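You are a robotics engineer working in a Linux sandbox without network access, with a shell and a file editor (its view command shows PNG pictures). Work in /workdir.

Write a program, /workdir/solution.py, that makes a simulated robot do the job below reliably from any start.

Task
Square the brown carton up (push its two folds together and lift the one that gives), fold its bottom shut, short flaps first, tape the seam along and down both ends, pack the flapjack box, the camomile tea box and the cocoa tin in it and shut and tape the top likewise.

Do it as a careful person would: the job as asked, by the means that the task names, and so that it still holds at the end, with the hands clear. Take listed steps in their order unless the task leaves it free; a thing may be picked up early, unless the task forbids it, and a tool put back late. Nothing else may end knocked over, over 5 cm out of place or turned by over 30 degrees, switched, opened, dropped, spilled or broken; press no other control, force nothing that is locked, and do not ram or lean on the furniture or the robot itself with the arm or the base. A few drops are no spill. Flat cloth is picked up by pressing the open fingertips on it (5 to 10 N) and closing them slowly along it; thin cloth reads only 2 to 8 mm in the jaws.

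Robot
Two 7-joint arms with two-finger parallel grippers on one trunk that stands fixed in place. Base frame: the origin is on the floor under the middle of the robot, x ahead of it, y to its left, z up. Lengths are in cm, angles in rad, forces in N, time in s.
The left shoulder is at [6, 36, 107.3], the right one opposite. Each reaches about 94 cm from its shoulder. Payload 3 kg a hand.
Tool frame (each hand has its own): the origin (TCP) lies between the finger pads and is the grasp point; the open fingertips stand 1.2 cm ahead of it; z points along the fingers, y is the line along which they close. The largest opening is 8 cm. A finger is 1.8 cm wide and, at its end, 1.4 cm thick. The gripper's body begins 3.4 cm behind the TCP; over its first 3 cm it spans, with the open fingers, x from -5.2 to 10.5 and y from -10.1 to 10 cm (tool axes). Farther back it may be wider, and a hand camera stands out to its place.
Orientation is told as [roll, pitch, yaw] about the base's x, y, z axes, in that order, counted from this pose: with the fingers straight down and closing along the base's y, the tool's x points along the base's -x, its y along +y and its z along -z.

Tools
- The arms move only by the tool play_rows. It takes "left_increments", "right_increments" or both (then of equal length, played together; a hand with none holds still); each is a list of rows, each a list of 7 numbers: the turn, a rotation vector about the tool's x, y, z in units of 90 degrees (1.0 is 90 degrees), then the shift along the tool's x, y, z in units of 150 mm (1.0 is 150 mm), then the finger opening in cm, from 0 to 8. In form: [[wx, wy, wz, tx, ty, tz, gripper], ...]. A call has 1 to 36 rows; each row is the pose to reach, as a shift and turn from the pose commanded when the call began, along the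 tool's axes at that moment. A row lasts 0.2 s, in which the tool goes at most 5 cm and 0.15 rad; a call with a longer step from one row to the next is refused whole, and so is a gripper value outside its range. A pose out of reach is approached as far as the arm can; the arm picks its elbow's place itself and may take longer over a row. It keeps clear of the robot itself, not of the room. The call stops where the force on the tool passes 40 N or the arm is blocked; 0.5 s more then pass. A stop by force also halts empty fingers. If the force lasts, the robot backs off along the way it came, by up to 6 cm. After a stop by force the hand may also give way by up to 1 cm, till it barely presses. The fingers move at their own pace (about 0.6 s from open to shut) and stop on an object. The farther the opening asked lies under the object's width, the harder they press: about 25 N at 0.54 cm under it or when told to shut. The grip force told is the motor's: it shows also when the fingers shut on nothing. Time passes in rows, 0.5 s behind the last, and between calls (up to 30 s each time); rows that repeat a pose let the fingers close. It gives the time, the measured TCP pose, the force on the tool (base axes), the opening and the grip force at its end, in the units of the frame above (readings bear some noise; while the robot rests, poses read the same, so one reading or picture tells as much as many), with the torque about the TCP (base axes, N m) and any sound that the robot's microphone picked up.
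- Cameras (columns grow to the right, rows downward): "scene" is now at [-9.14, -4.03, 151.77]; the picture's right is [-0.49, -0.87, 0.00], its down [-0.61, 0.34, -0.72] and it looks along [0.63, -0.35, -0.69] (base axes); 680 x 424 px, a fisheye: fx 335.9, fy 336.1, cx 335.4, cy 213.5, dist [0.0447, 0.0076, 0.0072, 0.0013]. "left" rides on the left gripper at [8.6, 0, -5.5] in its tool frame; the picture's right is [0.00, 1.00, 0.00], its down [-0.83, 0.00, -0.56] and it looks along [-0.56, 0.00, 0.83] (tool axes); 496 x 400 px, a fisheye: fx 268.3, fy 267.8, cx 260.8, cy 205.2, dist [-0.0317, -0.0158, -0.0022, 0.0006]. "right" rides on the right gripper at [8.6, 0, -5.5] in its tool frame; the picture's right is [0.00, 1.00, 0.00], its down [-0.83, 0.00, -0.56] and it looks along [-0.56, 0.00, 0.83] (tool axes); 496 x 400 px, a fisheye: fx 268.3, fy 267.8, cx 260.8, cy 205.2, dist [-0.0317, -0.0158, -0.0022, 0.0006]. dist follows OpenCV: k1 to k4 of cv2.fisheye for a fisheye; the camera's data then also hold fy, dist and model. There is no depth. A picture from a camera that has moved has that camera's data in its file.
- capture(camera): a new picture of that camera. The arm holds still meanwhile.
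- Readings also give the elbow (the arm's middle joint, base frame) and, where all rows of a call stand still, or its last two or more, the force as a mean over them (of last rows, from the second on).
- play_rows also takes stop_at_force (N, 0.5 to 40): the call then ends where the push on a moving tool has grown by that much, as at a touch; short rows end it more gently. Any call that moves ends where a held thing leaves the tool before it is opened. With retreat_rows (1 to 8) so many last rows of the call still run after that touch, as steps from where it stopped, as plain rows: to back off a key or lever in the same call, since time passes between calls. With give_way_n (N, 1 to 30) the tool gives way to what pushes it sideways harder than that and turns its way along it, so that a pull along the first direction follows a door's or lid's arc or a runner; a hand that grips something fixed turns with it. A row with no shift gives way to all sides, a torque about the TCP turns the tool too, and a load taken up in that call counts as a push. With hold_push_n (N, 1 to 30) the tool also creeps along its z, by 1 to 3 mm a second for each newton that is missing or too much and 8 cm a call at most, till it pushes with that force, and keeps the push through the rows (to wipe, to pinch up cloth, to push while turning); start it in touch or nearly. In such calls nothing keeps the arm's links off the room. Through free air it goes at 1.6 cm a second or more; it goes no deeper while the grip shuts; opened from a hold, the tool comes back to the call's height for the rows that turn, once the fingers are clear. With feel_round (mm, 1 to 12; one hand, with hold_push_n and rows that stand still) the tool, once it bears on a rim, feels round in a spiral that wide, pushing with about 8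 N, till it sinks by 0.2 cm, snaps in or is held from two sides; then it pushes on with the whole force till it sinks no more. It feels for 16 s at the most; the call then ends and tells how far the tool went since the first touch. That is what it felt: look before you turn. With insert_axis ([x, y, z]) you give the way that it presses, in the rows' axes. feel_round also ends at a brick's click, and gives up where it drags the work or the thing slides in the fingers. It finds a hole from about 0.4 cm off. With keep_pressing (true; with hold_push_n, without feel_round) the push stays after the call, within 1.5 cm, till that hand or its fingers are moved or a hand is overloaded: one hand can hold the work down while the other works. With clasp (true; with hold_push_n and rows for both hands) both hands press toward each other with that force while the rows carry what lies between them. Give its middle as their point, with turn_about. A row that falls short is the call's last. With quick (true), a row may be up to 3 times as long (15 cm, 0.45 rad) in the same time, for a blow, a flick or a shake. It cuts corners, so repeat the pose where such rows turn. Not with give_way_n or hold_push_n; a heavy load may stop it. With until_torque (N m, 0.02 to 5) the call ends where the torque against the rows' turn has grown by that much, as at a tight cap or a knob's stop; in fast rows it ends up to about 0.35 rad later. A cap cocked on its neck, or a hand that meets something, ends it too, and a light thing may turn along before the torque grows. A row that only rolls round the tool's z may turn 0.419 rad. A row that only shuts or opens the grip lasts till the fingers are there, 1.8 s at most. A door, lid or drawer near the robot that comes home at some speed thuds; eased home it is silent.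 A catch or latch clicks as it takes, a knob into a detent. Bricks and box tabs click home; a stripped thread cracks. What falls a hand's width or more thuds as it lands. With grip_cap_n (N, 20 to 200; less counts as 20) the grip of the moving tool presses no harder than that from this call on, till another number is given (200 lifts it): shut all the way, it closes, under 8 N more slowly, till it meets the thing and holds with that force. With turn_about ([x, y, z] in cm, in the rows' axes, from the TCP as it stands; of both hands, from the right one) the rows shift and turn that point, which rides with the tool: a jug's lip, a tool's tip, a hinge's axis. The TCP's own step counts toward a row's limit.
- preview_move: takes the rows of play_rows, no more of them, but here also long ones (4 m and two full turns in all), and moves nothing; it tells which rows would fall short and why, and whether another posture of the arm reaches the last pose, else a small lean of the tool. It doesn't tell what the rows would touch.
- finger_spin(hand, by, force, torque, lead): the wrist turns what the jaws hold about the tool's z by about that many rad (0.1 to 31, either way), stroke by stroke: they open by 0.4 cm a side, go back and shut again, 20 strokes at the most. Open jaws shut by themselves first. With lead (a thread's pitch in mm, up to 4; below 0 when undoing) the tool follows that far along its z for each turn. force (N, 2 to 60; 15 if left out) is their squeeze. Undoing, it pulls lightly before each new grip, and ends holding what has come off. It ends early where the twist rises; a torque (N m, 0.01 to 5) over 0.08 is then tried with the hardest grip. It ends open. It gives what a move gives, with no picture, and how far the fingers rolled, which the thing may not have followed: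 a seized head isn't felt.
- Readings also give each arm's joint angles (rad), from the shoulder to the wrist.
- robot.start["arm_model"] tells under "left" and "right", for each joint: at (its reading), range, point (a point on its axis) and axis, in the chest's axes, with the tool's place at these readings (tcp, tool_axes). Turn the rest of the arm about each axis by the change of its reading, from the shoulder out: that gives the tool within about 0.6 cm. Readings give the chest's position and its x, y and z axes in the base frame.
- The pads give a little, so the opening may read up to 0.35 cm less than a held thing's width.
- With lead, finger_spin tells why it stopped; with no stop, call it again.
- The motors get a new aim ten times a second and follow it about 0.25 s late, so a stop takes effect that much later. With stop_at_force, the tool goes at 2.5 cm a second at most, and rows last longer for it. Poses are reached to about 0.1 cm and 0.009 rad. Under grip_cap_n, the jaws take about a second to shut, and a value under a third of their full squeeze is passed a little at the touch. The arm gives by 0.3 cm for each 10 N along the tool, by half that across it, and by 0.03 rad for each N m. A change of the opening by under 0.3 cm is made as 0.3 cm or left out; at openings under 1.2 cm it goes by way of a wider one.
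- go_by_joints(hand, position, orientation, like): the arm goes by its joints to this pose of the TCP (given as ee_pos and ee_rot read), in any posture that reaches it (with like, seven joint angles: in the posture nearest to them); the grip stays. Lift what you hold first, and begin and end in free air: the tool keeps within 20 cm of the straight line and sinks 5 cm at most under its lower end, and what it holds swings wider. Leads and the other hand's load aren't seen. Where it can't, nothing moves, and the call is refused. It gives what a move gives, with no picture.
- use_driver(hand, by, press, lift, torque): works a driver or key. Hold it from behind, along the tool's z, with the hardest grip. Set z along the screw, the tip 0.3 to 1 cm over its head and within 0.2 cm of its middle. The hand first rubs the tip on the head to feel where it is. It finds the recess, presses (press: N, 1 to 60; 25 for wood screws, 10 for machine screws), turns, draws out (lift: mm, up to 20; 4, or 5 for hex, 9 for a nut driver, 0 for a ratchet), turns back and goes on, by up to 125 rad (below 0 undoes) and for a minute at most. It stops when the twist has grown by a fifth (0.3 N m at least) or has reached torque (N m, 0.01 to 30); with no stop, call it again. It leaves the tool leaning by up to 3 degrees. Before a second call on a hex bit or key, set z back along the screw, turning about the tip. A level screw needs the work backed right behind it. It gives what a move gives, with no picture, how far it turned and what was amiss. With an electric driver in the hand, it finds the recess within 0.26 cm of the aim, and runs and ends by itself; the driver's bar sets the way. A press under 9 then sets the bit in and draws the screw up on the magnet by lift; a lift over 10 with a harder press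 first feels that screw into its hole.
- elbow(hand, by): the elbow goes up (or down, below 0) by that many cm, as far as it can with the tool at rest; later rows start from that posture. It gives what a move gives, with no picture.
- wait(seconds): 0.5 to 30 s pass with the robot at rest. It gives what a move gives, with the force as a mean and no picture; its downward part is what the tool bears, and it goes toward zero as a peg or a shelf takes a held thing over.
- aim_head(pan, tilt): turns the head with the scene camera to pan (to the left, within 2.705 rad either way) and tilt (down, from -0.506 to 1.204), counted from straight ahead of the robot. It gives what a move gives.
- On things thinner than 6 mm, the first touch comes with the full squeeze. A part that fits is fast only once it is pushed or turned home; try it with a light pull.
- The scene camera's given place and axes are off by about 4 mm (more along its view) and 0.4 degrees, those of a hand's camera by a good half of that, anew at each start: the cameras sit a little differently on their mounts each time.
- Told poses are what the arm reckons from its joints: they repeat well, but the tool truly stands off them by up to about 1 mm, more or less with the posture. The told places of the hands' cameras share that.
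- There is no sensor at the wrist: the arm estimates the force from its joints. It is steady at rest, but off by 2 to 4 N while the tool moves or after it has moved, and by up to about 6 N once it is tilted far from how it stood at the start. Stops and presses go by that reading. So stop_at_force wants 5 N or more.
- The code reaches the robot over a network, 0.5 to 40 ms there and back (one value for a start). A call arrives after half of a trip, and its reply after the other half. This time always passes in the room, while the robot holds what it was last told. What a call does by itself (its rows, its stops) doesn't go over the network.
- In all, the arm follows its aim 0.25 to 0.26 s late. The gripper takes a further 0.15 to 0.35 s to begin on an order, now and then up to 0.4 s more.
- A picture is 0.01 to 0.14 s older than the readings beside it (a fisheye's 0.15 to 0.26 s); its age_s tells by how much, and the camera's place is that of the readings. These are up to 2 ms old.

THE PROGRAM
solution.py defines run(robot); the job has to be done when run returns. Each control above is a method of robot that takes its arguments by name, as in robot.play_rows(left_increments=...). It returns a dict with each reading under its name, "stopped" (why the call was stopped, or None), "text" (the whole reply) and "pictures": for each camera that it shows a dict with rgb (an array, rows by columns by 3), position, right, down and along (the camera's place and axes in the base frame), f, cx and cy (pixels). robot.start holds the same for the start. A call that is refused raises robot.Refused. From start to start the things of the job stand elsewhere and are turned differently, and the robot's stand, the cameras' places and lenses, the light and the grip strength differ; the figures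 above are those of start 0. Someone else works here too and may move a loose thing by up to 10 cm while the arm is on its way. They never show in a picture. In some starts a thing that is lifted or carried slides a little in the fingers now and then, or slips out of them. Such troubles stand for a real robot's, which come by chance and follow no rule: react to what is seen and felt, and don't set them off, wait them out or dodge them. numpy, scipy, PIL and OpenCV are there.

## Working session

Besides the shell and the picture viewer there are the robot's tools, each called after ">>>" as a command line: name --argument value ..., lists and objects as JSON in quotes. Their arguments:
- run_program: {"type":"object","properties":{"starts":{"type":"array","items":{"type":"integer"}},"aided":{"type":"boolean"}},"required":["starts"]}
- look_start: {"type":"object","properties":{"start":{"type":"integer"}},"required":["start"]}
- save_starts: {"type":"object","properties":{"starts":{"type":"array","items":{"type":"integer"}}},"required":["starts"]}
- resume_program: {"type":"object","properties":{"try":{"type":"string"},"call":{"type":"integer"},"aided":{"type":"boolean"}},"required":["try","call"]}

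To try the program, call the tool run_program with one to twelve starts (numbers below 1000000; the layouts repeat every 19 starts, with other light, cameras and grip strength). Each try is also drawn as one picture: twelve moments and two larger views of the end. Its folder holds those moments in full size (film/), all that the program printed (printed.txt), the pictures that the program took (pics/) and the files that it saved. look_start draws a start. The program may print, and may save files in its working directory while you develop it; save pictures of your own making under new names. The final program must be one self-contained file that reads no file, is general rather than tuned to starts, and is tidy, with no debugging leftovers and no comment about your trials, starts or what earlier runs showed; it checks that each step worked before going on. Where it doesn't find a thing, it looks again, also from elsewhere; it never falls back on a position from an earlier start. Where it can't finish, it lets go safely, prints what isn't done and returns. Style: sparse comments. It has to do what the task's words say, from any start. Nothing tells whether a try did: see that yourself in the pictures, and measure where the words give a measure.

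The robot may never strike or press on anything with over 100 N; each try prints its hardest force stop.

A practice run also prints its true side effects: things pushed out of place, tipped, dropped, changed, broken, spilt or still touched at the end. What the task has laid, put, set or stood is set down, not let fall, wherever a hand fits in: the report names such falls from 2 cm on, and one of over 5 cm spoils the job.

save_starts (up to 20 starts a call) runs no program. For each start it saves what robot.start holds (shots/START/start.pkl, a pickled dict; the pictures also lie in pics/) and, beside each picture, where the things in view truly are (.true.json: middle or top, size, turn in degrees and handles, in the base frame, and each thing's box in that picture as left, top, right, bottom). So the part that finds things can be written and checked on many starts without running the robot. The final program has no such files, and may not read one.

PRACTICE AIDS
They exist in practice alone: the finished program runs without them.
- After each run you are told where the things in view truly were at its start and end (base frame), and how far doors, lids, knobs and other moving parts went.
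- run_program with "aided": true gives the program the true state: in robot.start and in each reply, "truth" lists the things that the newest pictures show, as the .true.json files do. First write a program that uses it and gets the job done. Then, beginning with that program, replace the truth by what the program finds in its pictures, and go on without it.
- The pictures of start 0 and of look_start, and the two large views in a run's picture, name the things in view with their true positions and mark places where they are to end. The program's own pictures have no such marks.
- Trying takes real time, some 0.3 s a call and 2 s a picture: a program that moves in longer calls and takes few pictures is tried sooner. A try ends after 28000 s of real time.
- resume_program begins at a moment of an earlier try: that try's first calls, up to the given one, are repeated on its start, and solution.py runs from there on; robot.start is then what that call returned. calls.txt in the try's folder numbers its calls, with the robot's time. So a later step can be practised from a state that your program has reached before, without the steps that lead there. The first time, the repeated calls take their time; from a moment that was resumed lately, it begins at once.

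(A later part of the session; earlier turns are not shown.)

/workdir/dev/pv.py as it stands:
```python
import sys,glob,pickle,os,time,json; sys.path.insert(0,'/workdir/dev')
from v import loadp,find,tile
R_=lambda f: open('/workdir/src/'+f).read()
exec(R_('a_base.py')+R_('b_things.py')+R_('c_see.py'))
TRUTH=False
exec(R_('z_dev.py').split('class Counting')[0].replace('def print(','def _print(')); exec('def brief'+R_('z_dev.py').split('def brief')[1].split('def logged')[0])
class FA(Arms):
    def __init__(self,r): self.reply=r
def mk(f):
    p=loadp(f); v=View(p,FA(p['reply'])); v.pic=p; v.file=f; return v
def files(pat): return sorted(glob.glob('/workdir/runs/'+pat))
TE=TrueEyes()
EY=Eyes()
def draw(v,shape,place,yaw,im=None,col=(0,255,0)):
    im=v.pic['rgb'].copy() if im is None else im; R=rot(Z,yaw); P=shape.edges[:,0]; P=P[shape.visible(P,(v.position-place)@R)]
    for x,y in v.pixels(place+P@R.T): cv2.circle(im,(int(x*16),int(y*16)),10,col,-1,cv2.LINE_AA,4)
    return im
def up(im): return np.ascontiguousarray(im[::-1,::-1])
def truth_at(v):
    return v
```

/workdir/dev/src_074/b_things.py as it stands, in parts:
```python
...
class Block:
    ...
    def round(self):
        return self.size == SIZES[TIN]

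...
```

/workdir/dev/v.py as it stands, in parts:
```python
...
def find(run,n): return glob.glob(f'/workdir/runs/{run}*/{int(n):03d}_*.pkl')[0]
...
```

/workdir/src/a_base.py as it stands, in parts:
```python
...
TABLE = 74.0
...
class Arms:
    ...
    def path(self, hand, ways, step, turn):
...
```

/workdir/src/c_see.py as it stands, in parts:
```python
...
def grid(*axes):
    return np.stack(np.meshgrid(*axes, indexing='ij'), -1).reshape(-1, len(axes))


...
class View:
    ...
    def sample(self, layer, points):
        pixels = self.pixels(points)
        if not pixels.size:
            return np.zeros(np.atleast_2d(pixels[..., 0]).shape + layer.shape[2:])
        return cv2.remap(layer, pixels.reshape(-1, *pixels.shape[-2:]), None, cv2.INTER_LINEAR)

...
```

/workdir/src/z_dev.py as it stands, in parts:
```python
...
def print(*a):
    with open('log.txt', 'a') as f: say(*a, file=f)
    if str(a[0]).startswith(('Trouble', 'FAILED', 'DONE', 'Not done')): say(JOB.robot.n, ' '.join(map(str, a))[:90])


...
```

View /tmp/a.png

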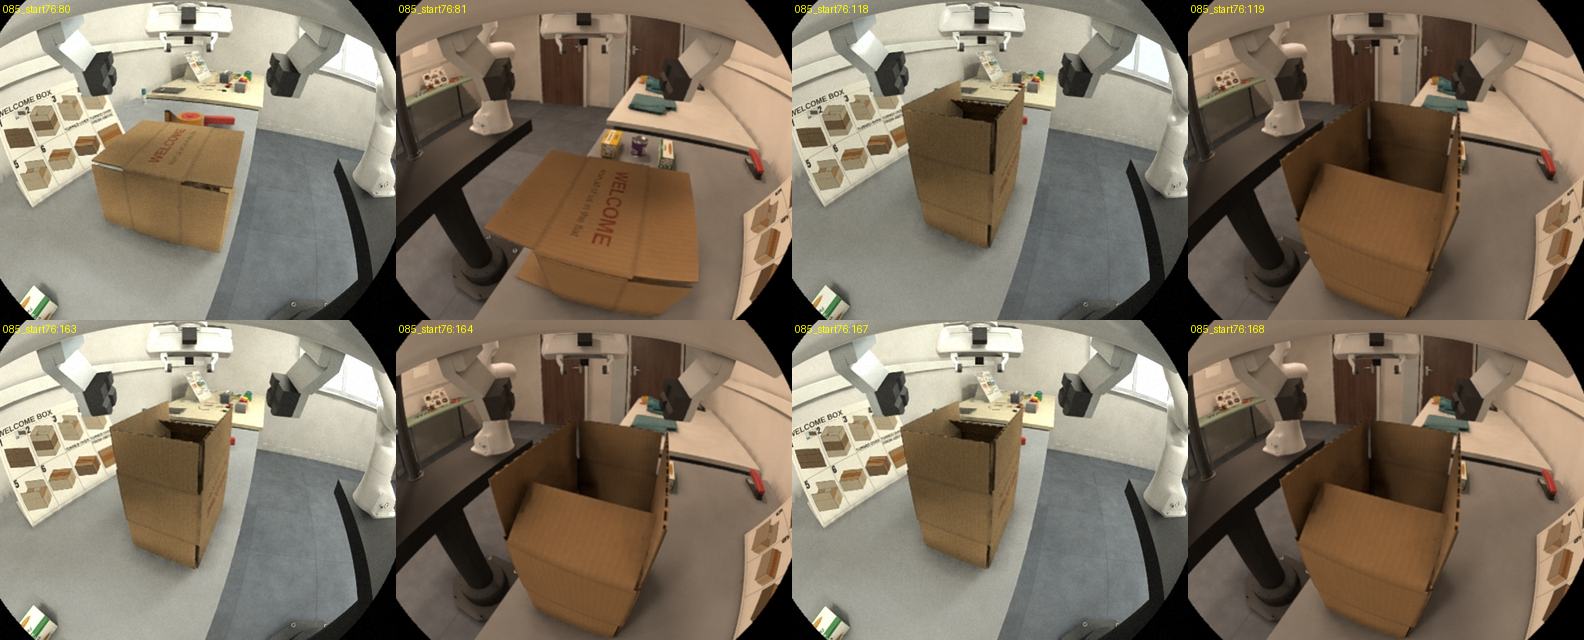

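```bash
cd /workdir && cat > /tmp/t1.py <<'EOF'
exec(open('dev/pv.py').read())
def stats(v):
    rgb = cv2.GaussianBlur(v.pic['rgb'].astype(np.float32), (0, 0), 0.7); logs=np.log(rgb+8)
    table = grid(np.arange(54, 96), np.arange(-70, 31), [TABLE])
    g = v.sample(logs, table)[0][v.sample(v.seen, table)[0] > 0.9]
    k = np.ptp(g,axis=1)<0.28
    m=np.median(g[k],0) if k.sum() else np.zeros(3); a=np.median(g,0)
    return len(g),int(k.sum()),(m-m[1]).round(2)[[0,2]],round(m[1],2),(a-a[1]).round(2)[[0,2]],round(a[1],2)
for n in (4,5,42,49,80,81,103,119,164,168,201,241):
    v=mk(find('085_start76',n)); print(n,v.pic['camera'],*stats(v))
print()
for d in sorted(glob.glob('runs/085_start*')+glob.glob('runs/076_start*')+glob.glob('runs/073_start*')+glob.glob('runs/070_start*')):
    r=os.path.basename(d)
    print(r,*[ '%d/%d %s %s |'%(s[1],s[0],s[2],s[4]) for s in (stats(mk(find(r,n))) for n in (4,5))])
EOF
python /tmp/t1.py
```

```text
4 left 4117 2577 [ 0.  -0.1] 4.96 [ 0.1 -0.1] 4.88
5 right 3936 1115 [ 0.1 -0.1] 4.86 [ 0.2 -0.2] 4.75
42 right 4011 1280 [ 0.1 -0.1] 4.93 [ 0.2 -0.2] 4.76
49 right 4135 1305 [ 0.1 -0.1] 4.78 [ 0.2 -0.2] 4.66
80 left 4057 1393 [ 0.  -0.1] 5.11 [ 0.2 -0.4] 4.85
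81 right 2228 19 [ 0.1 -0.1] 4.75 [ 0.3 -0.4] 4.55
103 right 2234 18 [ 0.1 -0.1] 4.74 [ 0.3 -0.4] 4.51
119 right 2221 28 [ 0.1 -0.2] 4.61 [ 0.3 -0.4] 4.54
164 right 2226 32 [ 0.1 -0.1] 4.64 [ 0.3 -0.4] 4.58
168 right 2223 29 [ 0.1 -0.1] 4.63 [ 0.3 -0.4] 4.58
201 right 2236 132 [ 0.1 -0.1] 4.67 [ 0.2 -0.2] 4.6
241 right 2226 97 [ 0.1 -0.1] 4.65 [ 0.3 -0.4] 4.65

070_start20 2582/4119 [ 0.1 -0.1] [ 0.2 -0.1] | 2441/3917 [ 0.1 -0.1] [ 0.2 -0.1] |
070_start21 2796/4116 [ 0. -0.] [ 0.1 -0. ] | 2579/3930 [-0. -0.] [ 0.1 -0.1] |
070_start22 2831/4119 [-0.  0.] [ 0.1 -0. ] | 2674/3923 [-0.  0.] [ 0.1 -0. ] |
070_start23 2807/4115 [-0.1  0.1] [0.1 0. ] | 2435/3932 [ 0.1 -0. ] [ 0.2 -0. ] |
070_start24 2877/4114 [ 0. -0.] [ 0.1 -0. ] | 2638/3934 [ 0. -0.] [ 0.1 -0.1] |
070_start26 2588/4118 [ 0. -0.] [ 0.1 -0.1] | 2573/3931 [ 0. -0.] [ 0.1 -0.1] |
070_start28 2761/4111 [ 0. -0.] [ 0.1 -0.1] | 2642/3930 [ 0.  -0.1] [ 0.1 -0.1] |
070_start30 2692/4116 [-0.  0.] [ 0.1 -0. ] | 2685/3936 [-0.   0.1] [0. 0.] |
070_start32 2894/4117 [ 0.1 -0.1] [ 0.1 -0.1] | 2702/3934 [ 0.1 -0.1] [ 0.2 -0.1] |
070_start33 2916/4117 [ 0.1 -0.1] [ 0.2 -0.2] | 2830/3937 [ 0. -0.] [ 0.1 -0.1] |
070_start34 2870/4108 [ 0.1 -0.1] [ 0.1 -0.1] | 2730/3946 [ 0.  -0.1] [ 0.1 -0.1] |
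070_start35 2676/4119 [ 0.1 -0.1] [ 0.2 -0.2] | 2572/3922 [ 0.1 -0.1] [ 0.2 -0.1] |
073_start38 2682/4119 [-0.   0.1] [0.1 0. ] | 2633/3927 [-0.1  0.1] [-0.   0.1] |
073_start39 2710/4118 [-0.  0.] [ 0.1 -0. ] | 2515/3931 [-0. -0.] [ 0.1 -0.1] |
073_start40 2768/4120 [ 0. -0.] [ 0.1 -0.1] | 2541/3928 [ 0. -0.] [ 0.1 -0.1] |
073_start41 2727/4119 [ 0.1 -0.1] [ 0.1 -0.1] | 2617/3923 [ 0.  -0.1] [ 0.1 -0.1] |
073_start42 2710/4119 [ 0. -0.] [ 0.1 -0.1] | 2458/3931 [ 0.1 -0. ] [ 0.2 -0.1] |
073_start43 2922/4119 [-0. -0.] [ 0. -0.] | 2691/3928 [-0. -0.] [ 0.1 -0. ] |
073_start44 2678/4121 [ 0.  -0.1] [ 0.1 -0.1] | 2664/3934 [ 0. -0.] [ 0.1 -0.1] |
073_start45 2608/4119 [ 0. -0.] [ 0.1 -0.1] | 2563/3934 [0. 0.] [ 0.1 -0. ] |
073_start46 2812/4118 [-0.  0.] [ 0.1 -0.1] | 2665/3934 [-0.  0.] [ 0.1 -0. ] |
073_start47 2647/4117 [ 0.1 -0.1] [ 0.2 -0.1] | 2501/3927 [ 0.1 -0.1] [ 0.2 -0.1] |
073_start48 2584/4122 [ 0.  -0.1] [ 0.1 -0.1] | 2543/3917 [ 0. -0.] [ 0.1 -0.1] |
073_start49 2663/4118 [ 0. -0.] [ 0.1 -0.1] | 2582/3927 [ 0. -0.] [ 0.1 -0.1] |
076_start50 2532/4119 [ 0.1 -0. ] [ 0.2 -0.1] | 2543/3928 [ 0. -0.] [ 0.1 -0.1] |
076_start52 2940/4116 [ 0.  -0.1] [ 0.1 -0.1] | 2822/3934 [ 0. -0.] [ 0.1 -0.1] |
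076_start53 2953/4110 [ 0. -0.] [ 0.1 -0. ] | 2747/3931 [-0. -0.] [ 0.1 -0.1] |
076_start65 2825/4114 [-0. -0.] [ 0.1 -0.1] | 2679/3921 [-0. -0.] [ 0.1 -0.1] |
076_start66 2767/4110 [0. 0.] [ 0.1 -0. ] | 2634/3931 [ 0. -0.] [ 0.1 -0.1] |
076_start67 2616/4119 [ 0.  -0.1] [ 0.1 -0.1] | 2549/3930 [ 0. -0.] [ 0.1 -0.1] |
076_start68 2685/4127 [-0. -0.] [ 0.1 -0. ] | 2619/3934 [-0. -0.] [ 0.1 -0. ] |
076_start69 2578/4120 [ 0. -0.] [ 0.1 -0.1] | 2545/3926 [-0. -0.] [ 0.1 -0. ] |
076_start70 3047/4114 [-0.1  0. ] [0. 0.] | 2827/3936 [-0.  0.] [ 0. -0.] |
076_start71 2997/4116 [ 0.  -0.1] [ 0.  -0.1] | 2903/3934 [-0.  0.] [ 0. -0.] |
076_start72 3016/4114 [-0.  0.] [0. 0.] | 2800/3931 [-0.  0.] [0. 0.] |
076_start73 2815/4117 [ 0. -0.] [ 0.1 -0. ] | 2652/3928 [-0. -0.] [ 0.1 -0. ] |
085_start53 2953/4110 [ 0. -0.] [ 0.1 -0. ] | 2747/3931 [-0. -0.] [ 0.1 -0.1] |
085_start66 2766/4111 [-0.  0.] [ 0.1 -0. ] | 2631/3930 [ 0. -0.] [ 0.1 -0.1] |
085_start67 2616/4119 [ 0.  -0.1] [ 0.1 -0.1] | 2549/3930 [ 0. -0.] [ 0.1 -0.1] |
085_start68 2685/4127 [-0. -0.] [ 0.1 -0. ] | 2618/3934 [-0. -0.] [ 0.1 -0. ] |
085_start70 3047/4115 [-0.1  0. ] [0. 0.] | 2825/3934 [-0.  0.] [ 0. -0.] |
085_start71 2997/4116 [ 0.  -0.1] [ 0.  -0.1] | 2903/3934 [-0.  0.] [ 0. -0.] |
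085_start73 2815/4117 [ 0. -0.] [ 0.1 -0. ] | 2652/3928 [-0. -0.] [ 0.1 -0. ] |
085_start74 2876/4120 [-0. -0.] [ 0. -0.] | 2551/3921 [ 0. -0.] [ 0.1 -0.1] |
085_start75 2646/4119 [ 0. -0.] [ 0.1 -0.1] | 2634/3931 [-0. -0.] [ 0.1 -0. ] |
085_start76 2577/4117 [ 0.  -0.1] [ 0.1 -0.1] | 1115/3936 [ 0.1 -0.1] [ 0.2 -0.2] |
085_start77 2679/4119 [-0. -0.] [ 0.1 -0.1] | 2556/3931 [-0. -0.] [ 0.1 -0.1] |
085_start78 2788/4108 [-0. -0.] [ 0.1 -0.1] | 2587/3936 [ 0. -0.] [ 0.1 -0.1] |
```

```bash
cd /workdir && cat src/z_dev.py && cat src/e_run.py && cat mk.py && cat dev/ed.py
```

```text
import pickle, os, sys, time, traceback
np.set_printoptions(precision=1, suppress=True)
say = print


def print(*a):
    with open('log.txt', 'a') as f: say(*a, file=f)
    if str(a[0]).startswith(('Trouble', 'FAILED', 'DONE', 'Not done')): say(JOB.robot.n, ' '.join(map(str, a))[:90])


def facts(views):
    T = {}
    for v in views:
        v = v if isinstance(v, dict) else v.picture
        T.update({t['name'].replace('brown carton ', ''): t for t in v.get('truth', [])})
    return T


class TrueEyes:
    def table_edges(self, views):
        p = views[0] if isinstance(views[0], dict) else views[0].picture
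        def prof(P):
            d = P - p['position']; x, y, z = d @ p['right'], d @ p['down'], d @ p['along']
            r = np.hypot(x, y); t = np.arctan2(r, z); k = p['dist']
            s = t * (1 + k[0]*t**2 + k[1]*t**4 + k[2]*t**6 + k[3]*t**8) / r
            g = cv2.remap(p['rgb'], (p['f']*x*s+p['cx']).astype('f4'), (p['fy']*y*s+p['cy']).astype('f4'), 1).astype(float).mean(2)
            return np.log(np.median(g, 1))
        xs = np.arange(43, 58, .2); ys = np.arange(28, 60, .2)
        g = prof(np.stack(np.broadcast_arrays(xs[:, None], np.arange(-10, 28, .5)[None], 74.), -1)); f = xs[2:-2][np.argmax(g[4:]-g[:-4])]
        g = prof(np.stack(np.broadcast_arrays(np.arange(57, 85, .5)[None], ys[:, None], 74.), -1)); l = ys[2:-2][np.argmax((g[:-4]-g[4:]) > 0.15)+1]
        return f, l

    def flat_carton(self, views):
        c = TrueEyes.carton(self, views, None, [LYING])
        return c

    def carton(self, views, guess, stances, spread=1):
        T = facts(views)
        if TRUTH and 'brown carton' not in T: T = {**facts([JOB.arms.picture('scene')]), **T}
        c = T.get('brown carton')
        if not c: return None
        skew = next((T[k]['now'] if 'back' not in k else 180 - T[k]['now'] for k in ('left wall', 'right wall', 'back wall') if k in T), 87)
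        p = V(*c['centre'][:2], TABLE)
        if c['tilt'] < 30: return Carton(LYING, p, c['yaw'], skew)
        up = c['centre'][2] < 83
        a = toward(c['yaw']); n = toward(c['yaw'] + (-90 if up else 90))
        M = p + a * 7.5 * cs(skew)[0] + n * 7.67
        end = 'top' if up else 'bottom'
        names = dict(right='front', left='back', near='right' if up else 'left', far='left' if up else 'right')
        flaps = {k: T.get(f'{v} {end} flap', {}).get('now', 90) for k, v in names.items()}
        return Carton(UPRIGHT if up else BOTTOM_UP, M, wrap(c['yaw'] + 180 * up), skew, flaps)

    def gun(self, view):
        g = facts([view]).get('red tape gun')
        if not g: return None
        u = toward(g['yaw']); v = toward(g['yaw'] + 90); c = V(*g['centre'][:2], TABLE)
        over = (V(*g['handles'][0]) - c) @ v > 0
        return Gun(c - 4.2 * u + (1.5 if over else -1.5) * v, g['yaw'], 90 if 45 < g['tilt'] < 135 else 180 * int(over))

    def item(self, view, name, guess=None):
        t = facts([view]).get(name)
        if not t: return None
        L, W, H = SIZES[name]
        if 45 < t['tilt'] < 135: W, H = H, W
        return Block(V(*t['centre'][:2], TABLE), t['yaw'], (L, W, H), name)


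class Counting:
    def __init__(self, robot, n):
        self.r, self.n, self.Refused, self.start, self.stage = robot, n, robot.Refused, robot.start, ''
    def __getattr__(self, name):
        def call(**kw):
            self.n += 1
            out = getattr(self.r, name)(**kw)
            if name == 'capture':
                pic = out['pictures'][kw['camera']]; pic['truth'] = out.get('truth', [])
                pic['camera'], pic['call'], pic['stage'] = kw['camera'], self.n, self.stage
                pic['reply'] = {k: v for k, v in JOB.arms.reply.items() if k.startswith(('left_', 'right_'))}
                pic['guess'] = repr(JOB.carton)
                pickle.dump({**pic, 'rgb': cv2.imencode('.png', pic['rgb'])[1]}, open('%03d_%s.pkl' % (self.n, kw['camera']), 'wb'))
            elif 'out of reach' in out['text']:
                print('  SHORT', self.n, [l[:6] + l[22:] for l in out['text'].split('\n') if 'out of reach' in l])
            if name == 'play_rows' and TRACE[0] <= self.n <= TRACE[1]:
                self.n += 1; c = TrueEyes.carton(None, [self.r.capture(camera='scene')], None, None)
                print('   T', self.n, [f.name + ':%d' % f.lineno for f in traceback.extract_stack() if f.name not in ('move', 'play', 'both', 'call', 'travel')][-1], brief(c), V(*out['left_contact_force']), V(*out['right_contact_force']))
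            if name != 'capture' and out['stopped'] and 'as was asked' not in out['stopped']: print('  STOP', self.n, out['stopped'][:110])
            return out
        return call


def brief(x):
    if isinstance(x, Carton): return '%s (%.1f,%.1f) %.1f sk%.0f %s' % (x.stance, *x.place[:2], x.yaw, x.skew, ' '.join('%s%.0f' % (k[0], v) for k, v in x.flaps.items()) + ' TAPED' * x.taped)
    if isinstance(x, Gun): return '(%.1f,%.1f) %.1f %s' % (*x.place[:2], x.yaw, 'TILT %d' % x.tilt if x.tilt else '')
    if isinstance(x, Block): return '%s (%.1f,%.1f) %.0f h%.1f' % (x.name[:4], *x.place[:2], x.yaw, x.size[2])
    return str(np.round(x, 1) if isinstance(x, tuple) else x)


SCORE, _best = [0], best


def best(fits):
    out = _best(fits); SCORE[0] = out[0]
    return out


def logged(name):
    f = getattr(Eyes, name)
    def g(self, *a, **k):
        t0 = time.process_time(); out = f(self, *a, **k); extra = ''
        first = a[0] if isinstance(a[0], list) else [a[0]]
        if facts(first) and not TRUTH and hasattr(TrueEyes, name): extra = ' | true ' + brief(getattr(TrueEyes, name)(self, *a, **k))
        print(' ', JOB.robot.n, name, '%.2f' % SCORE[0], brief(out) if out is None or not isinstance(out, (int, np.integer)) else out, extra, '%.0fs' % (time.process_time() - t0) if time.process_time() - t0 > 3 else '')
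        return out
    setattr(Eyes, name, g)


def note(self, way, top, s):
    A = self.arms; m = A.measured('right'); q = m.p + m.R @ rot(Y, -GUN_PITCH) @ ROLLER - top; F = A.force('right')
    T = rot(Y, GUN_PITCH) @ m.R.T @ V(*A.reply['right_torque'])
    snd = ' '.join(l for l in A.reply['text'].split('\n') if 'heard' in l)
    print('    %.1f,%.1f,%d d%.2f,%.2f F%.0f,%.0f T%.2f w%.2f L%.0f %s' % (*way, q @ s - way[0], q[2] - way[1], F @ s, F[2], T[2], A.width('right'), A.force('left')[2], 'r' * snd.count('rip') + 'S' * snd.count('snap')))


def run(robot):
    global JOB
    for n in ('table_edges', 'flat_carton', 'carton', 'gun', 'item', 'untaped', 'packed', 'gun_sits_well'):
        if hasattr(Eyes, n): logged(n)
    move = Arms.move
    def mv(A, *a, **k):
        out = move(A, *a, **k); f = sys._getframe(1)
        if f.f_code.co_name == 'roll': note(JOB, f.f_locals['ways'][-1], f.f_back.f_locals['top'], f.f_back.f_locals['s'])
        if f.f_code.co_name == 'touch' and f.f_back.f_code.co_name == 'set_down' and out:
            print('    set down %.2f off' % (A.measured(a[0]).p[2] - f.f_back.f_locals['goal'].p[2]), k['stop_at_force'], A.force(a[0]))
        if f.f_code.co_name == 'feel':
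            print('    feel %.2f gives %.2f' % ((roller_at(A.aim['right']) - f.f_locals['top']) @ f.f_locals['axis'], (A.measured('right').p - A.aim['right'].p) @ f.f_locals['axis']))
        return out
    Arms.move = mv
    recover = Job.recover
    def rec(job, trouble, *a):
        print('  at', job.robot.n, type(trouble).__name__, [f.name + ':%d' % f.lineno for f in traceback.extract_tb(trouble.__traceback__)][:8], job.arms.force('left'), job.arms.force('right'), job.arms.width('left'), job.arms.width('right'), job.arms.aim['left'].p, job.arms.aim['right'].p)
        job.robot.capture(camera='scene'); recover(job, trouble, *a)
    Job.recover = rec
    grip = Arms.grip
    def gr(A, hand, *a, **k):
        try: grip(A, hand, *a, **k)
        finally: print('    grip', hand, A.width(hand), A.reply[hand + '_grip_force'])
    Arms.grip = gr
    JOB = job = Job(Counting(robot, RESUME['call'] if RESUME else 0))
    first = 0
    if RESUME:
        first = RESUME['stage']
        for k, v in eval(RESUME['state'], {**globals(), 'array': np.array, 'np': np}).items(): setattr(job, k, v)
        for h in HANDS: job.arms.aim[h].gap = job.arms.width(h) if job.arms.width(h) < 7.7 else 8.0
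    for i, (name, step) in enumerate(job.steps()):
        if i < first or i > LAST: continue
        job.robot.stage = name
        with np.printoptions(precision=3):
            state = repr({k: v for k, v in vars(job).items() if k not in ('robot', 'arms', 'eyes', 'views', 'lookouts', 'unload')})
        open('stages.txt', 'a').write(repr(dict(stage=i, call=job.robot.n, state=state)) + '\n')
        print('==', i, name, job.robot.n)
        if not job.attempt(step):
            print('FAILED', name); return
    print('DONE', job.robot.n)
def run(robot):
    job = Job(robot)
    steps = job.steps()
    while steps and job.attempt(steps[0][1]):
        steps.pop(0)
    if not steps:
        print('The carton is packed and taped.')
        return
    print('Not done:', '; '.join(name for name, _ in steps))
    if job.gun_home and len(steps) > 1:
        job.attempt(job.put_gun_back)
    job.attempt(lambda: job.go(**ASIDE))
import sys, argparse
p=argparse.ArgumentParser(); p.add_argument('--truth',action='store_true'); p.add_argument('--resume',nargs=2); p.add_argument('--last',type=int,default=99); p.add_argument('--tries',type=int,default=3); p.add_argument('--final',action='store_true'); p.add_argument('--extra'); p.add_argument('--trace',nargs=2,type=int,default=[0,0])
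a=p.parse_args(); R=lambda f: open('/workdir/src/'+f).read()
s=R('a_base.py')+R('b_things.py')+R('c_truth.py' if a.truth else 'c_see.py')+R('d_job.py')
if a.final: s+=R('e_run.py')
else:
    res=None
    if a.resume:
        res=[r for r in map(eval,open(f'/workdir/runs/{a.resume[0]}/stages.txt')) if r['stage']==int(a.resume[1])][0]; print('resume at call',res['call'])
    s+=f'TRACE, TRUTH, RESUME, LAST, TRIES = {a.trace}, {a.truth}, {res!r}, {a.last}, {a.tries}\n'+R('z_dev.py')
    if a.extra: s+=open(a.extra).read()
open('/workdir/solution.py','w').write(s); compile(s,'solution.py','exec')
def edit(p, *pairs):
    p='/workdir/src/'+p; s=open(p).read()
    for a,b in pairs:
        if isinstance(a,tuple): i=s.index(a[0]); a=s[i:s.index(a[1],i)]
        assert s.count(a)==1,(s.count(a),a)
        s=s.replace(a,b)
    open(p,'w').write(s)
```

```bash
cd /workdir && cat src/a_base.py src/b_things.py
```

```text
"""Square up a flat carton, seal its bottom, pack three things and seal its top."""
from contextlib import suppress
from dataclasses import dataclass, field, replace

import cv2
import numpy as np
from scipy.spatial.transform import Rotation

# Lengths are in cm and angles in degrees.
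X, Y, Z = np.eye(3)
HANDS = ('left', 'right')
OTHER = {'left': 'right', 'right': 'left'}
TABLE = 74.0
STRAIGHT_DOWN = np.diag([-1.0, 1.0, -1.0])
SHOULDER = {'left': np.array([6, 36, 107.3]), 'right': np.array([6, -36, 107.3])}
MIDDLE_YAW = {'left': -55, 'right': 45}


class Trouble(Exception):
    """A step did not go as planned."""


def require(condition, complaint):
    if not condition:
        raise Trouble(complaint)


def V(*values):
    return np.array(values, float)


def unit(v):
    return v / np.linalg.norm(v)


def cs(angle):
    return np.cos(np.radians(angle)), np.sin(np.radians(angle))


def toward(angle):
    return V(*cs(angle), 0)


def heading(v):
    return np.degrees(np.arctan2(v[1], v[0]))


def wrap(angle, middle=0, period=360):
    return (angle - middle + period / 2) % period + middle - period / 2


def at_height(p, z):
    return V(p[0], p[1], z)


def apart(p, q):
    return np.hypot(p[0] - q[0], p[1] - q[1])


def rot(axis, angle):
    return Rotation.from_rotvec(unit(axis) * np.radians(angle)).as_matrix()


def turn_between(Ra, Rb):
    return Rotation.from_matrix(Ra.T @ Rb).as_rotvec()


def blend(Ra, Rb, share):
    return Ra @ Rotation.from_rotvec(turn_between(Ra, Rb) * share).as_matrix()


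def frame(z, x):
    z = unit(z)
    x = unit(x - z * (x @ z))
    return np.column_stack([x, np.cross(z, x), z])


def down(yaw, pitch=0):
    """Fingers down; yaw 0 has the camera toward the robot, and pitch raises the camera."""
    return rot(Z, yaw) @ STRAIGHT_DOWN @ rot(Y, pitch)


def leaning(side, tilt, camera_below=True):
    """Fingers down, with the wrist leaning toward a side."""
    return down(heading(side) + 180, -tilt) if camera_below else down(heading(side), tilt)


def yaw_of(R):
    q = Rotation.from_matrix(R @ STRAIGHT_DOWN).as_quat()
    return 2 * np.degrees(np.arctan2(q[2], q[3]))


@dataclass
class Pose:
    p: np.ndarray
    R: np.ndarray
    gap: float = None

    def __add__(self, shift):
        return Pose(self.p + shift, self.R, self.gap)

    def __sub__(self, shift):
        return self + -shift

    def at(self, z):
        return Pose(at_height(self.p, z), self.R, self.gap)

    def opened(self, gap):
        return Pose(self.p, self.R, gap)


def tip_at(point, R, edge=0.0, gap=0.0):
    """The pose that puts the fingertips, or their edge at tool x = edge, on a point."""
    return Pose(point - R @ V(edge, 0, 1.2), R, gap)


def wrist_at(hand, pose):
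    behind = pose.p - 21 * pose.R[:, 2]
    return behind + frame(pose.R[:, 2], SHOULDER[hand] - behind)[:, 0] * 8.8


def spare_reach(hand, pose):
    return 71 - np.linalg.norm(wrist_at(hand, pose) - SHOULDER[hand])


def within_reach(hand, pose):
    return pose + unit(at_height(SHOULDER[hand] - pose.p, 0)) * max(0, 4 - spare_reach(hand, pose))


class Arms:
    """Turns poses in the base frame into rows, and keeps track of what each hand was told."""

    def __init__(self, robot):
        self.robot, self.reply, self.settled = robot, robot.start, None
        self.aim = {h: self.measured(h).opened(8.0) for h in HANDS}
        self.held = dict.fromkeys(HANDS, 0.0)

    def measured(self, hand):
        R = Rotation.from_euler('xyz', self.reply[hand + '_ee_rot']).as_matrix()
        return Pose(V(*self.reply[hand + '_ee_pos']), R @ STRAIGHT_DOWN)

    def force(self, hand):
        return V(*self.reply[hand + '_contact_force'])

    def width(self, hand):
        return self.reply[hand + '_width']

    def joints(self, hand):
        return V(*self.reply[hand + '_joint angles'])

    def heard(self, sound):
        return any(sound in line for line in self.reply['text'].split('\n') if 'heard' in line)

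    def sync(self, *hands):
        for h in hands:
            self.aim[h] = self.measured(h).opened(self.aim[h].gap)

    def row(self, hand, pose):
        aim = self.aim[hand]
        turn = turn_between(aim.R, pose.R) / (np.pi / 2)
        return [float(v) for v in (*turn, *(aim.R.T @ (pose.p - aim.p) / 15), pose.gap)]

    def path(self, hand, ways, step, turn):
        last, poses = self.aim[hand], []
        for way in ways:
            gap = last.gap if way.gap is None else way.gap
            count = int(np.ceil(max(0.1, np.linalg.norm(way.p - last.p) / step,
                                    np.linalg.norm(turn_between(last.R, way.R)) / turn)))
            poses += [Pose(last.p + (way.p - last.p) * k / count, blend(last.R, way.R, k / count), gap)
                      for k in range(1, count + 1)]
            last = poses[-1]
        return poses

    def play(self, ways, step=4.0, turn=0.14, **options):
        paths = {h: self.path(h, w, step, turn) for h, w in ways.items()}
        count = max(map(len, paths.values()), default=0)
        paths = {h: p + p[-1:] * (count - len(p)) for h, p in paths.items()}
        for first in range(0, count, 36):
            part = {h: p[first:first + 36] for h, p in paths.items()}
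            self.reply = self.robot.play_rows(
                **{h + '_increments': [self.row(h, pose) for pose in p] for h, p in part.items()}, **options)
            self.aim.update({h: p[-1] for h, p in part.items()})
            stopped = self.reply['stopped']
            if stopped:
                self.sync(*HANDS)
            self.check_holds()
            if stopped:
                require('as much as was asked' in stopped, stopped)
                return True
            for h in part:
                if h + ' hand out of reach' in self.reply['text']:
                    self.sync(h)
                    goal, got = part[h][-1], self.aim[h]
                    require(np.linalg.norm(goal.p - got.p) < 1.5 and
                            np.linalg.norm(turn_between(goal.R, got.R)) < 0.15, f'the {h} hand fell short')
        return False

    def check_holds(self):
        for h in HANDS:
            lost = f'({h} hand): the held thing left' in (self.reply['stopped'] or '')
            if self.held[h] and (lost or self.width(h) < self.held[h] * 0.4):
                self.held[h] = 0.0
                self.sync(h)
                raise Trouble(f'a thing slipped out of the {h} hand')

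    def move(self, hand, *ways, **options):
        return self.play({hand: ways}, **options)

    def both(self, left, right, **options):
        return self.play({'left': left, 'right': right}, **options)

    def touch(self, hand, pose, force=5, step=0.2):
        """Goes on till it feels something. A stop relaxes the other hand too, so that one presses again."""
        other = self.aim[OTHER[hand]]
        touched = self.move(hand, pose, step=step, stop_at_force=force)
        if np.linalg.norm(other.p - self.aim[OTHER[hand]].p) > 0.2:
            self.move(OTHER[hand], other)
        return touched

    def approach(self, hand, pose):
        """The last stretch toward a loose thing, which may not be where it was."""
        require(not self.touch(hand, pose, 8, 0.3), f'something is in the way of the {hand} hand')

    def unwound(self, hand, ways):
        """Adds poses so that the wrist turns the way round that its joint allows."""
        last, poses = self.aim[hand], []
        for way in ways:
            a, b = (wrap(yaw_of(R), MIDDLE_YAW[hand]) for R in (last.R, way.R))
            for share in (1 / 3, 2 / 3) if abs(a - b) > 90 else ():
                tilt = blend(rot(Z, -a) @ last.R, rot(Z, -b) @ way.R, share)
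                pose = Pose(last.p + (way.p - last.p) * share, rot(Z, a + (b - a) * share) @ tilt, way.gap)
                poses.append(within_reach(hand, pose))
            poses.append(way)
            last = way
        return poses

    def travel(self, step=4.0, **ways):
        """Goes through free air."""
        self.play({h: self.unwound(h, w) for h, w in ways.items()}, step=step)
        self.sync(*ways)

    def repose(self, hand, pose, joints):
        """Goes by the joints to a pose, in the posture nearest to the given one."""
        R = pose.R @ STRAIGHT_DOWN
        yaw = np.arctan2(R[1, 0], R[0, 0])
        R = rot(Z, -np.degrees(yaw)) @ R
        angles = np.arctan2(-R[1, 2], R[1, 1]), np.arctan2(-R[2, 0], R[0, 0]), yaw
        self.reply = self.robot.go_by_joints(hand=hand, position=pose.p.tolist(),
                                             orientation=[float(a) for a in angles], like=list(joints))
        self.sync(hand)

    def grip(self, hand, width, slack, force=200):
        self.move(hand, self.aim[hand].opened(0.0), grip_cap_n=force)
        require(abs(self.width(hand) - width) < slack, f'the {hand} hand missed its hold')
        self.held[hand] = self.width(hand)

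    def release(self, hand, gap=8.0):
        self.held[hand] = 0.0
        self.move(hand, self.aim[hand].opened(min(gap, 8.0)))

    def picture(self, camera):
        if self.reply is not self.settled:
            self.reply = self.settled = self.robot.wait(seconds=0.5)
        return self.robot.capture(camera=camera)['pictures'][camera]


TIN, FLAPJACK, TEA = 'cocoa tin', 'flapjack box', 'camomile tea box'
SIZES = {TIN: (5.4, 5.4, 5.6), FLAPJACK: (13.0, 4.6, 4.2), TEA: (11.0, 5.2, 4.8)}
TOPPLED_TIN = (5.4, 5.6, 5.4)
LYING, BOTTOM_UP, UPRIGHT = 'lying', 'bottom up', 'upright'
GUN_STANCES = ((0, 0), (180, 4), (-90, 21), (90, 7), (-90, -49))
HALF_LENGTH, HALF_WIDTH, WALL, FLAP, BOARD, TAPE = 11.0, 7.5, 11.1, 7.5, 0.35, 4.8


@dataclass
class Block:
    """A thing's middle on the table, the heading of its length, and its length, width and height."""
    place: np.ndarray
    yaw: float
    size: tuple
    name: str = ''

    @property
    def round(self):
        return self.size == SIZES[TIN]

    def distance(self, points):
        """How far points are from the thing, or from the room under it."""
        local = np.abs((points - self.place) @ rot(Z, self.yaw))
        if self.round:
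            outside = np.hypot(local[..., 0], local[..., 1]) - self.size[0] / 2
        else:
            outside = np.maximum(local[..., 0] - self.size[0] / 2, local[..., 1] - self.size[1] / 2)
        return np.maximum(outside, points[..., 2] - TABLE - self.size[2])


@dataclass
class Carton:
    """Lying, place is the middle of the wall underneath; standing, the middle of the footprint."""
    stance: str
    place: np.ndarray
    yaw: float
    skew: float = 87.0
    flaps: dict = field(default_factory=dict)
    taped: bool = False

    @property
    def along(self):
        return toward(self.yaw)

    @property
    def across(self):
        return toward(self.yaw + 90)

    @property
    def rim(self):
        """The height of the upper long flaps' hinges; the short flaps' lie one board lower."""
        return TABLE + WALL + (FLAP + 0.05 if self.stance == BOTTOM_UP else 0.2)

    @property
    def shut(self):
        """Whether both long flaps lie farther down than they would stay by themselves."""
        return min(self.long_flaps) > 64

    @property
    def long_flaps(self):
        return [self.flaps.get(side, 0) for side in HANDS]

    def outward(self, side):
        return {'far': self.along, 'near': -self.along, 'left': self.across, 'right': -self.across}[side]

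    def flap_point(self, side, angle, radius, proud=BOARD):
        """A point of an upper flap that is folded in by an angle, proud of its inner face."""
        half, hinge = (HALF_WIDTH, self.rim) if side in HANDS else (HALF_LENGTH, self.rim - BOARD)
        co, si = cs(angle)
        return at_height(self.place + self.outward(side) * (half - radius * si + proud * co),
                         hinge + radius * co + proud * si)

    def blocks(self):
        height = self.rim - TABLE
        if self.shut:
            return [Block(self.place, self.yaw, (23.5, 16.5, height + 1))]
        return [Block(self.place, self.yaw, (23.5, 16.5, height + FLAP)),
                Block(self.place, self.yaw, (22.5, 30, height + 4.5))]


@dataclass
class Gun:
    """Place is under the handle just behind the roll and yaw points to the nose; tilt is about its length."""
    place: np.ndarray
    yaw: float
    tilt: int = 0
    rise: int = 0

    @property
    def on_edge(self):
        return abs(self.tilt) == 90

    def point(self, ahead, left=0.0, height=0.0):
        return self.place + toward(self.yaw) * ahead + toward(self.yaw + 90) * left * cs(self.tilt)[0] + Z * height

    def blocks(self):
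        if not self.on_edge:
            return []
        return [Block(self.point(7.6), self.yaw, (10.6, 5.2, 10.9)),
                Block(self.point(16 if self.rise > 0 else 0), self.yaw, (8, 5.2, 16 if self.rise > 0 else 21))]

    def lies_at(self, other):
        return apart(self.place, other.place) < 2.5 and abs(wrap(self.yaw - other.yaw)) < 8
```

```bash
cd /workdir && cat > /tmp/t2.py <<'EOF'
exec(open('dev/pv.py').read())
np.set_printoptions(precision=2,suppress=True)
def samp(v):
    rgb = cv2.GaussianBlur(v.pic['rgb'].astype(np.float32), (0, 0), 0.7); logs=np.log(rgb+8)
    table = grid(np.arange(54, 96), np.arange(-70, 31), [TABLE])
    return v.sample(logs, table)[0][v.sample(v.seen, table)[0] > 0.9]
from multiprocessing import Pool
def one(d):
    T={}; rows=[]
    for f in sorted(glob.glob(d+'/*.pkl')):
        if 'scene' in f: continue
        v=mk(f); g=samp(v); t=g-g[:,1:2]; c=v.pic['camera']
        if c not in T: T[c]=t[::20][(np.abs(t[:,None]-t[::20]).max(2)<0.04).sum(0).argmax()]
        k=np.abs(t-T[c]).max(1)<0.1; o=np.ptp(g,axis=1)<0.28
        new=np.median(g[k],0) if k.sum()>30 else np.full(3,np.nan); old=np.median(g[o],0) if o.sum()>30 else np.full(3,np.nan)
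        rows.append((k.sum(),*(new-new[1]-T[c])[[0,2]],*((new-new[1])-(old-old[1]))[[0,2]],new[1]-old[1]))
    r=np.array(rows)
    return '%s L%s R%s minN %d few %d dT %s..%s vs old %s'%(os.path.basename(d),T['left'][[0,2]],T['right'][[0,2]],r[:,0].min(),(r[:,0]<=30).sum(),np.nanmin(r[:,1:3],0),np.nanmax(r[:,1:3],0),np.nanmax(np.abs(r[:,3:]),0))
with Pool(4) as p: print('\n'.join(p.map(one,sorted(glob.glob('runs/085_start*')+glob.glob('runs/070_start3*')))))
EOF
nproc; time python /tmp/t2.py
```

```text
2
070_start30 L[-0.01 -0.  ] R[-0.02  0.03] minN 710 few 0 dT [-0.02  0.  ]..[-0.01  0.02] vs old [0.01 0.01 0.01]
070_start32 L[ 0.07 -0.09] R[ 0.07 -0.09] minN 408 few 0 dT [-0.01  0.  ]..[0.   0.02] vs old [0.   0.01 0.  ]
070_start33 L[ 0.1 -0.1] R[ 0.03 -0.04] minN 263 few 0 dT [-0.01 -0.  ]..[0.   0.02] vs old [0.01 0.01 0.01]
070_start34 L[ 0.07 -0.13] R[ 0.03 -0.1 ] minN 649 few 0 dT [-0.02  0.01]..[-0.    0.02] vs old [0. 0. 0.]
070_start35 L[ 0.08 -0.12] R[ 0.06 -0.08] minN 286 few 0 dT [-0.01  0.  ]..[0.01 0.02] vs old [0.   0.   0.01]
085_start53 L[ 0.03 -0.05] R[ 0.01 -0.04] minN 33 few 0 dT [-0.02  0.  ]..[-0.    0.02] vs old [0.01 0.01 0.  ]
085_start66 L[0.01 0.  ] R[ 0.   -0.03] minN 45 few 0 dT [-0.02  0.01]..[0.01 0.02] vs old [0.01 0.01 0.02]
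085_start67 L[ 0.05 -0.08] R[ 0.01 -0.06] minN 42 few 0 dT [-0.02  0.01]..[0.01 0.03] vs old [0.01 0.01 0.01]
085_start68 L[ 0.01 -0.04] R[ 0.   -0.03] minN 31 few 0 dT [-0.02  0.01]..[0.   0.03] vs old [0.   0.01 0.  ]
085_start70 L[-0.03  0.01] R[-0.03 -0.  ] minN 33 few 0 dT [-0.02  0.  ]..[0.   0.02] vs old [0.   0.01 0.04]
085_start71 L[ 0.02 -0.07] R[-0.01  0.  ] minN 39 few 0 dT [-0.02  0.01]..[0.   0.03] vs old [0.01 0.01 0.01]
085_start73 L[ 0.01 -0.02] R[ 0.01 -0.03] minN 31 few 0 dT [-0.02  0.01]..[0.   0.02] vs old [0.01 0.01 0.01]
085_start74 L[-0.01 -0.02] R[ 0.04 -0.04] minN 42 few 0 dT [-0.02 -0.01]..[-0.    0.02] vs old [0.01 0.01 0.01]
085_start75 L[ 0.05 -0.04] R[-0.04  0.  ] minN 36 few 0 dT [-0.03 -0.02]..[0.01 0.02] vs old [0.02 0.02 0.01]
085_start76 L[ 0.01 -0.08] R[ 0.14 -0.16] minN 22 few 1 dT [-0.01 -0.  ]..[0.01 0.02] vs old [0.01 0.02 0.14]
085_start77 L[-0.02 -0.03] R[-0.   -0.02] minN 44 few 0 dT [-0.02  0.01]..[0.   0.03] vs old [0.01 0.01 0.01]
085_start78 L[-0.01 -0.04] R[ 0.01 -0.05] minN 46 few 0 dT [-0.02 -0.  ]..[0.   0.02] vs old [0.01 0.01 0.02]
real	0m28.998s
user	0m55.261s
sys	0m0.554s
```

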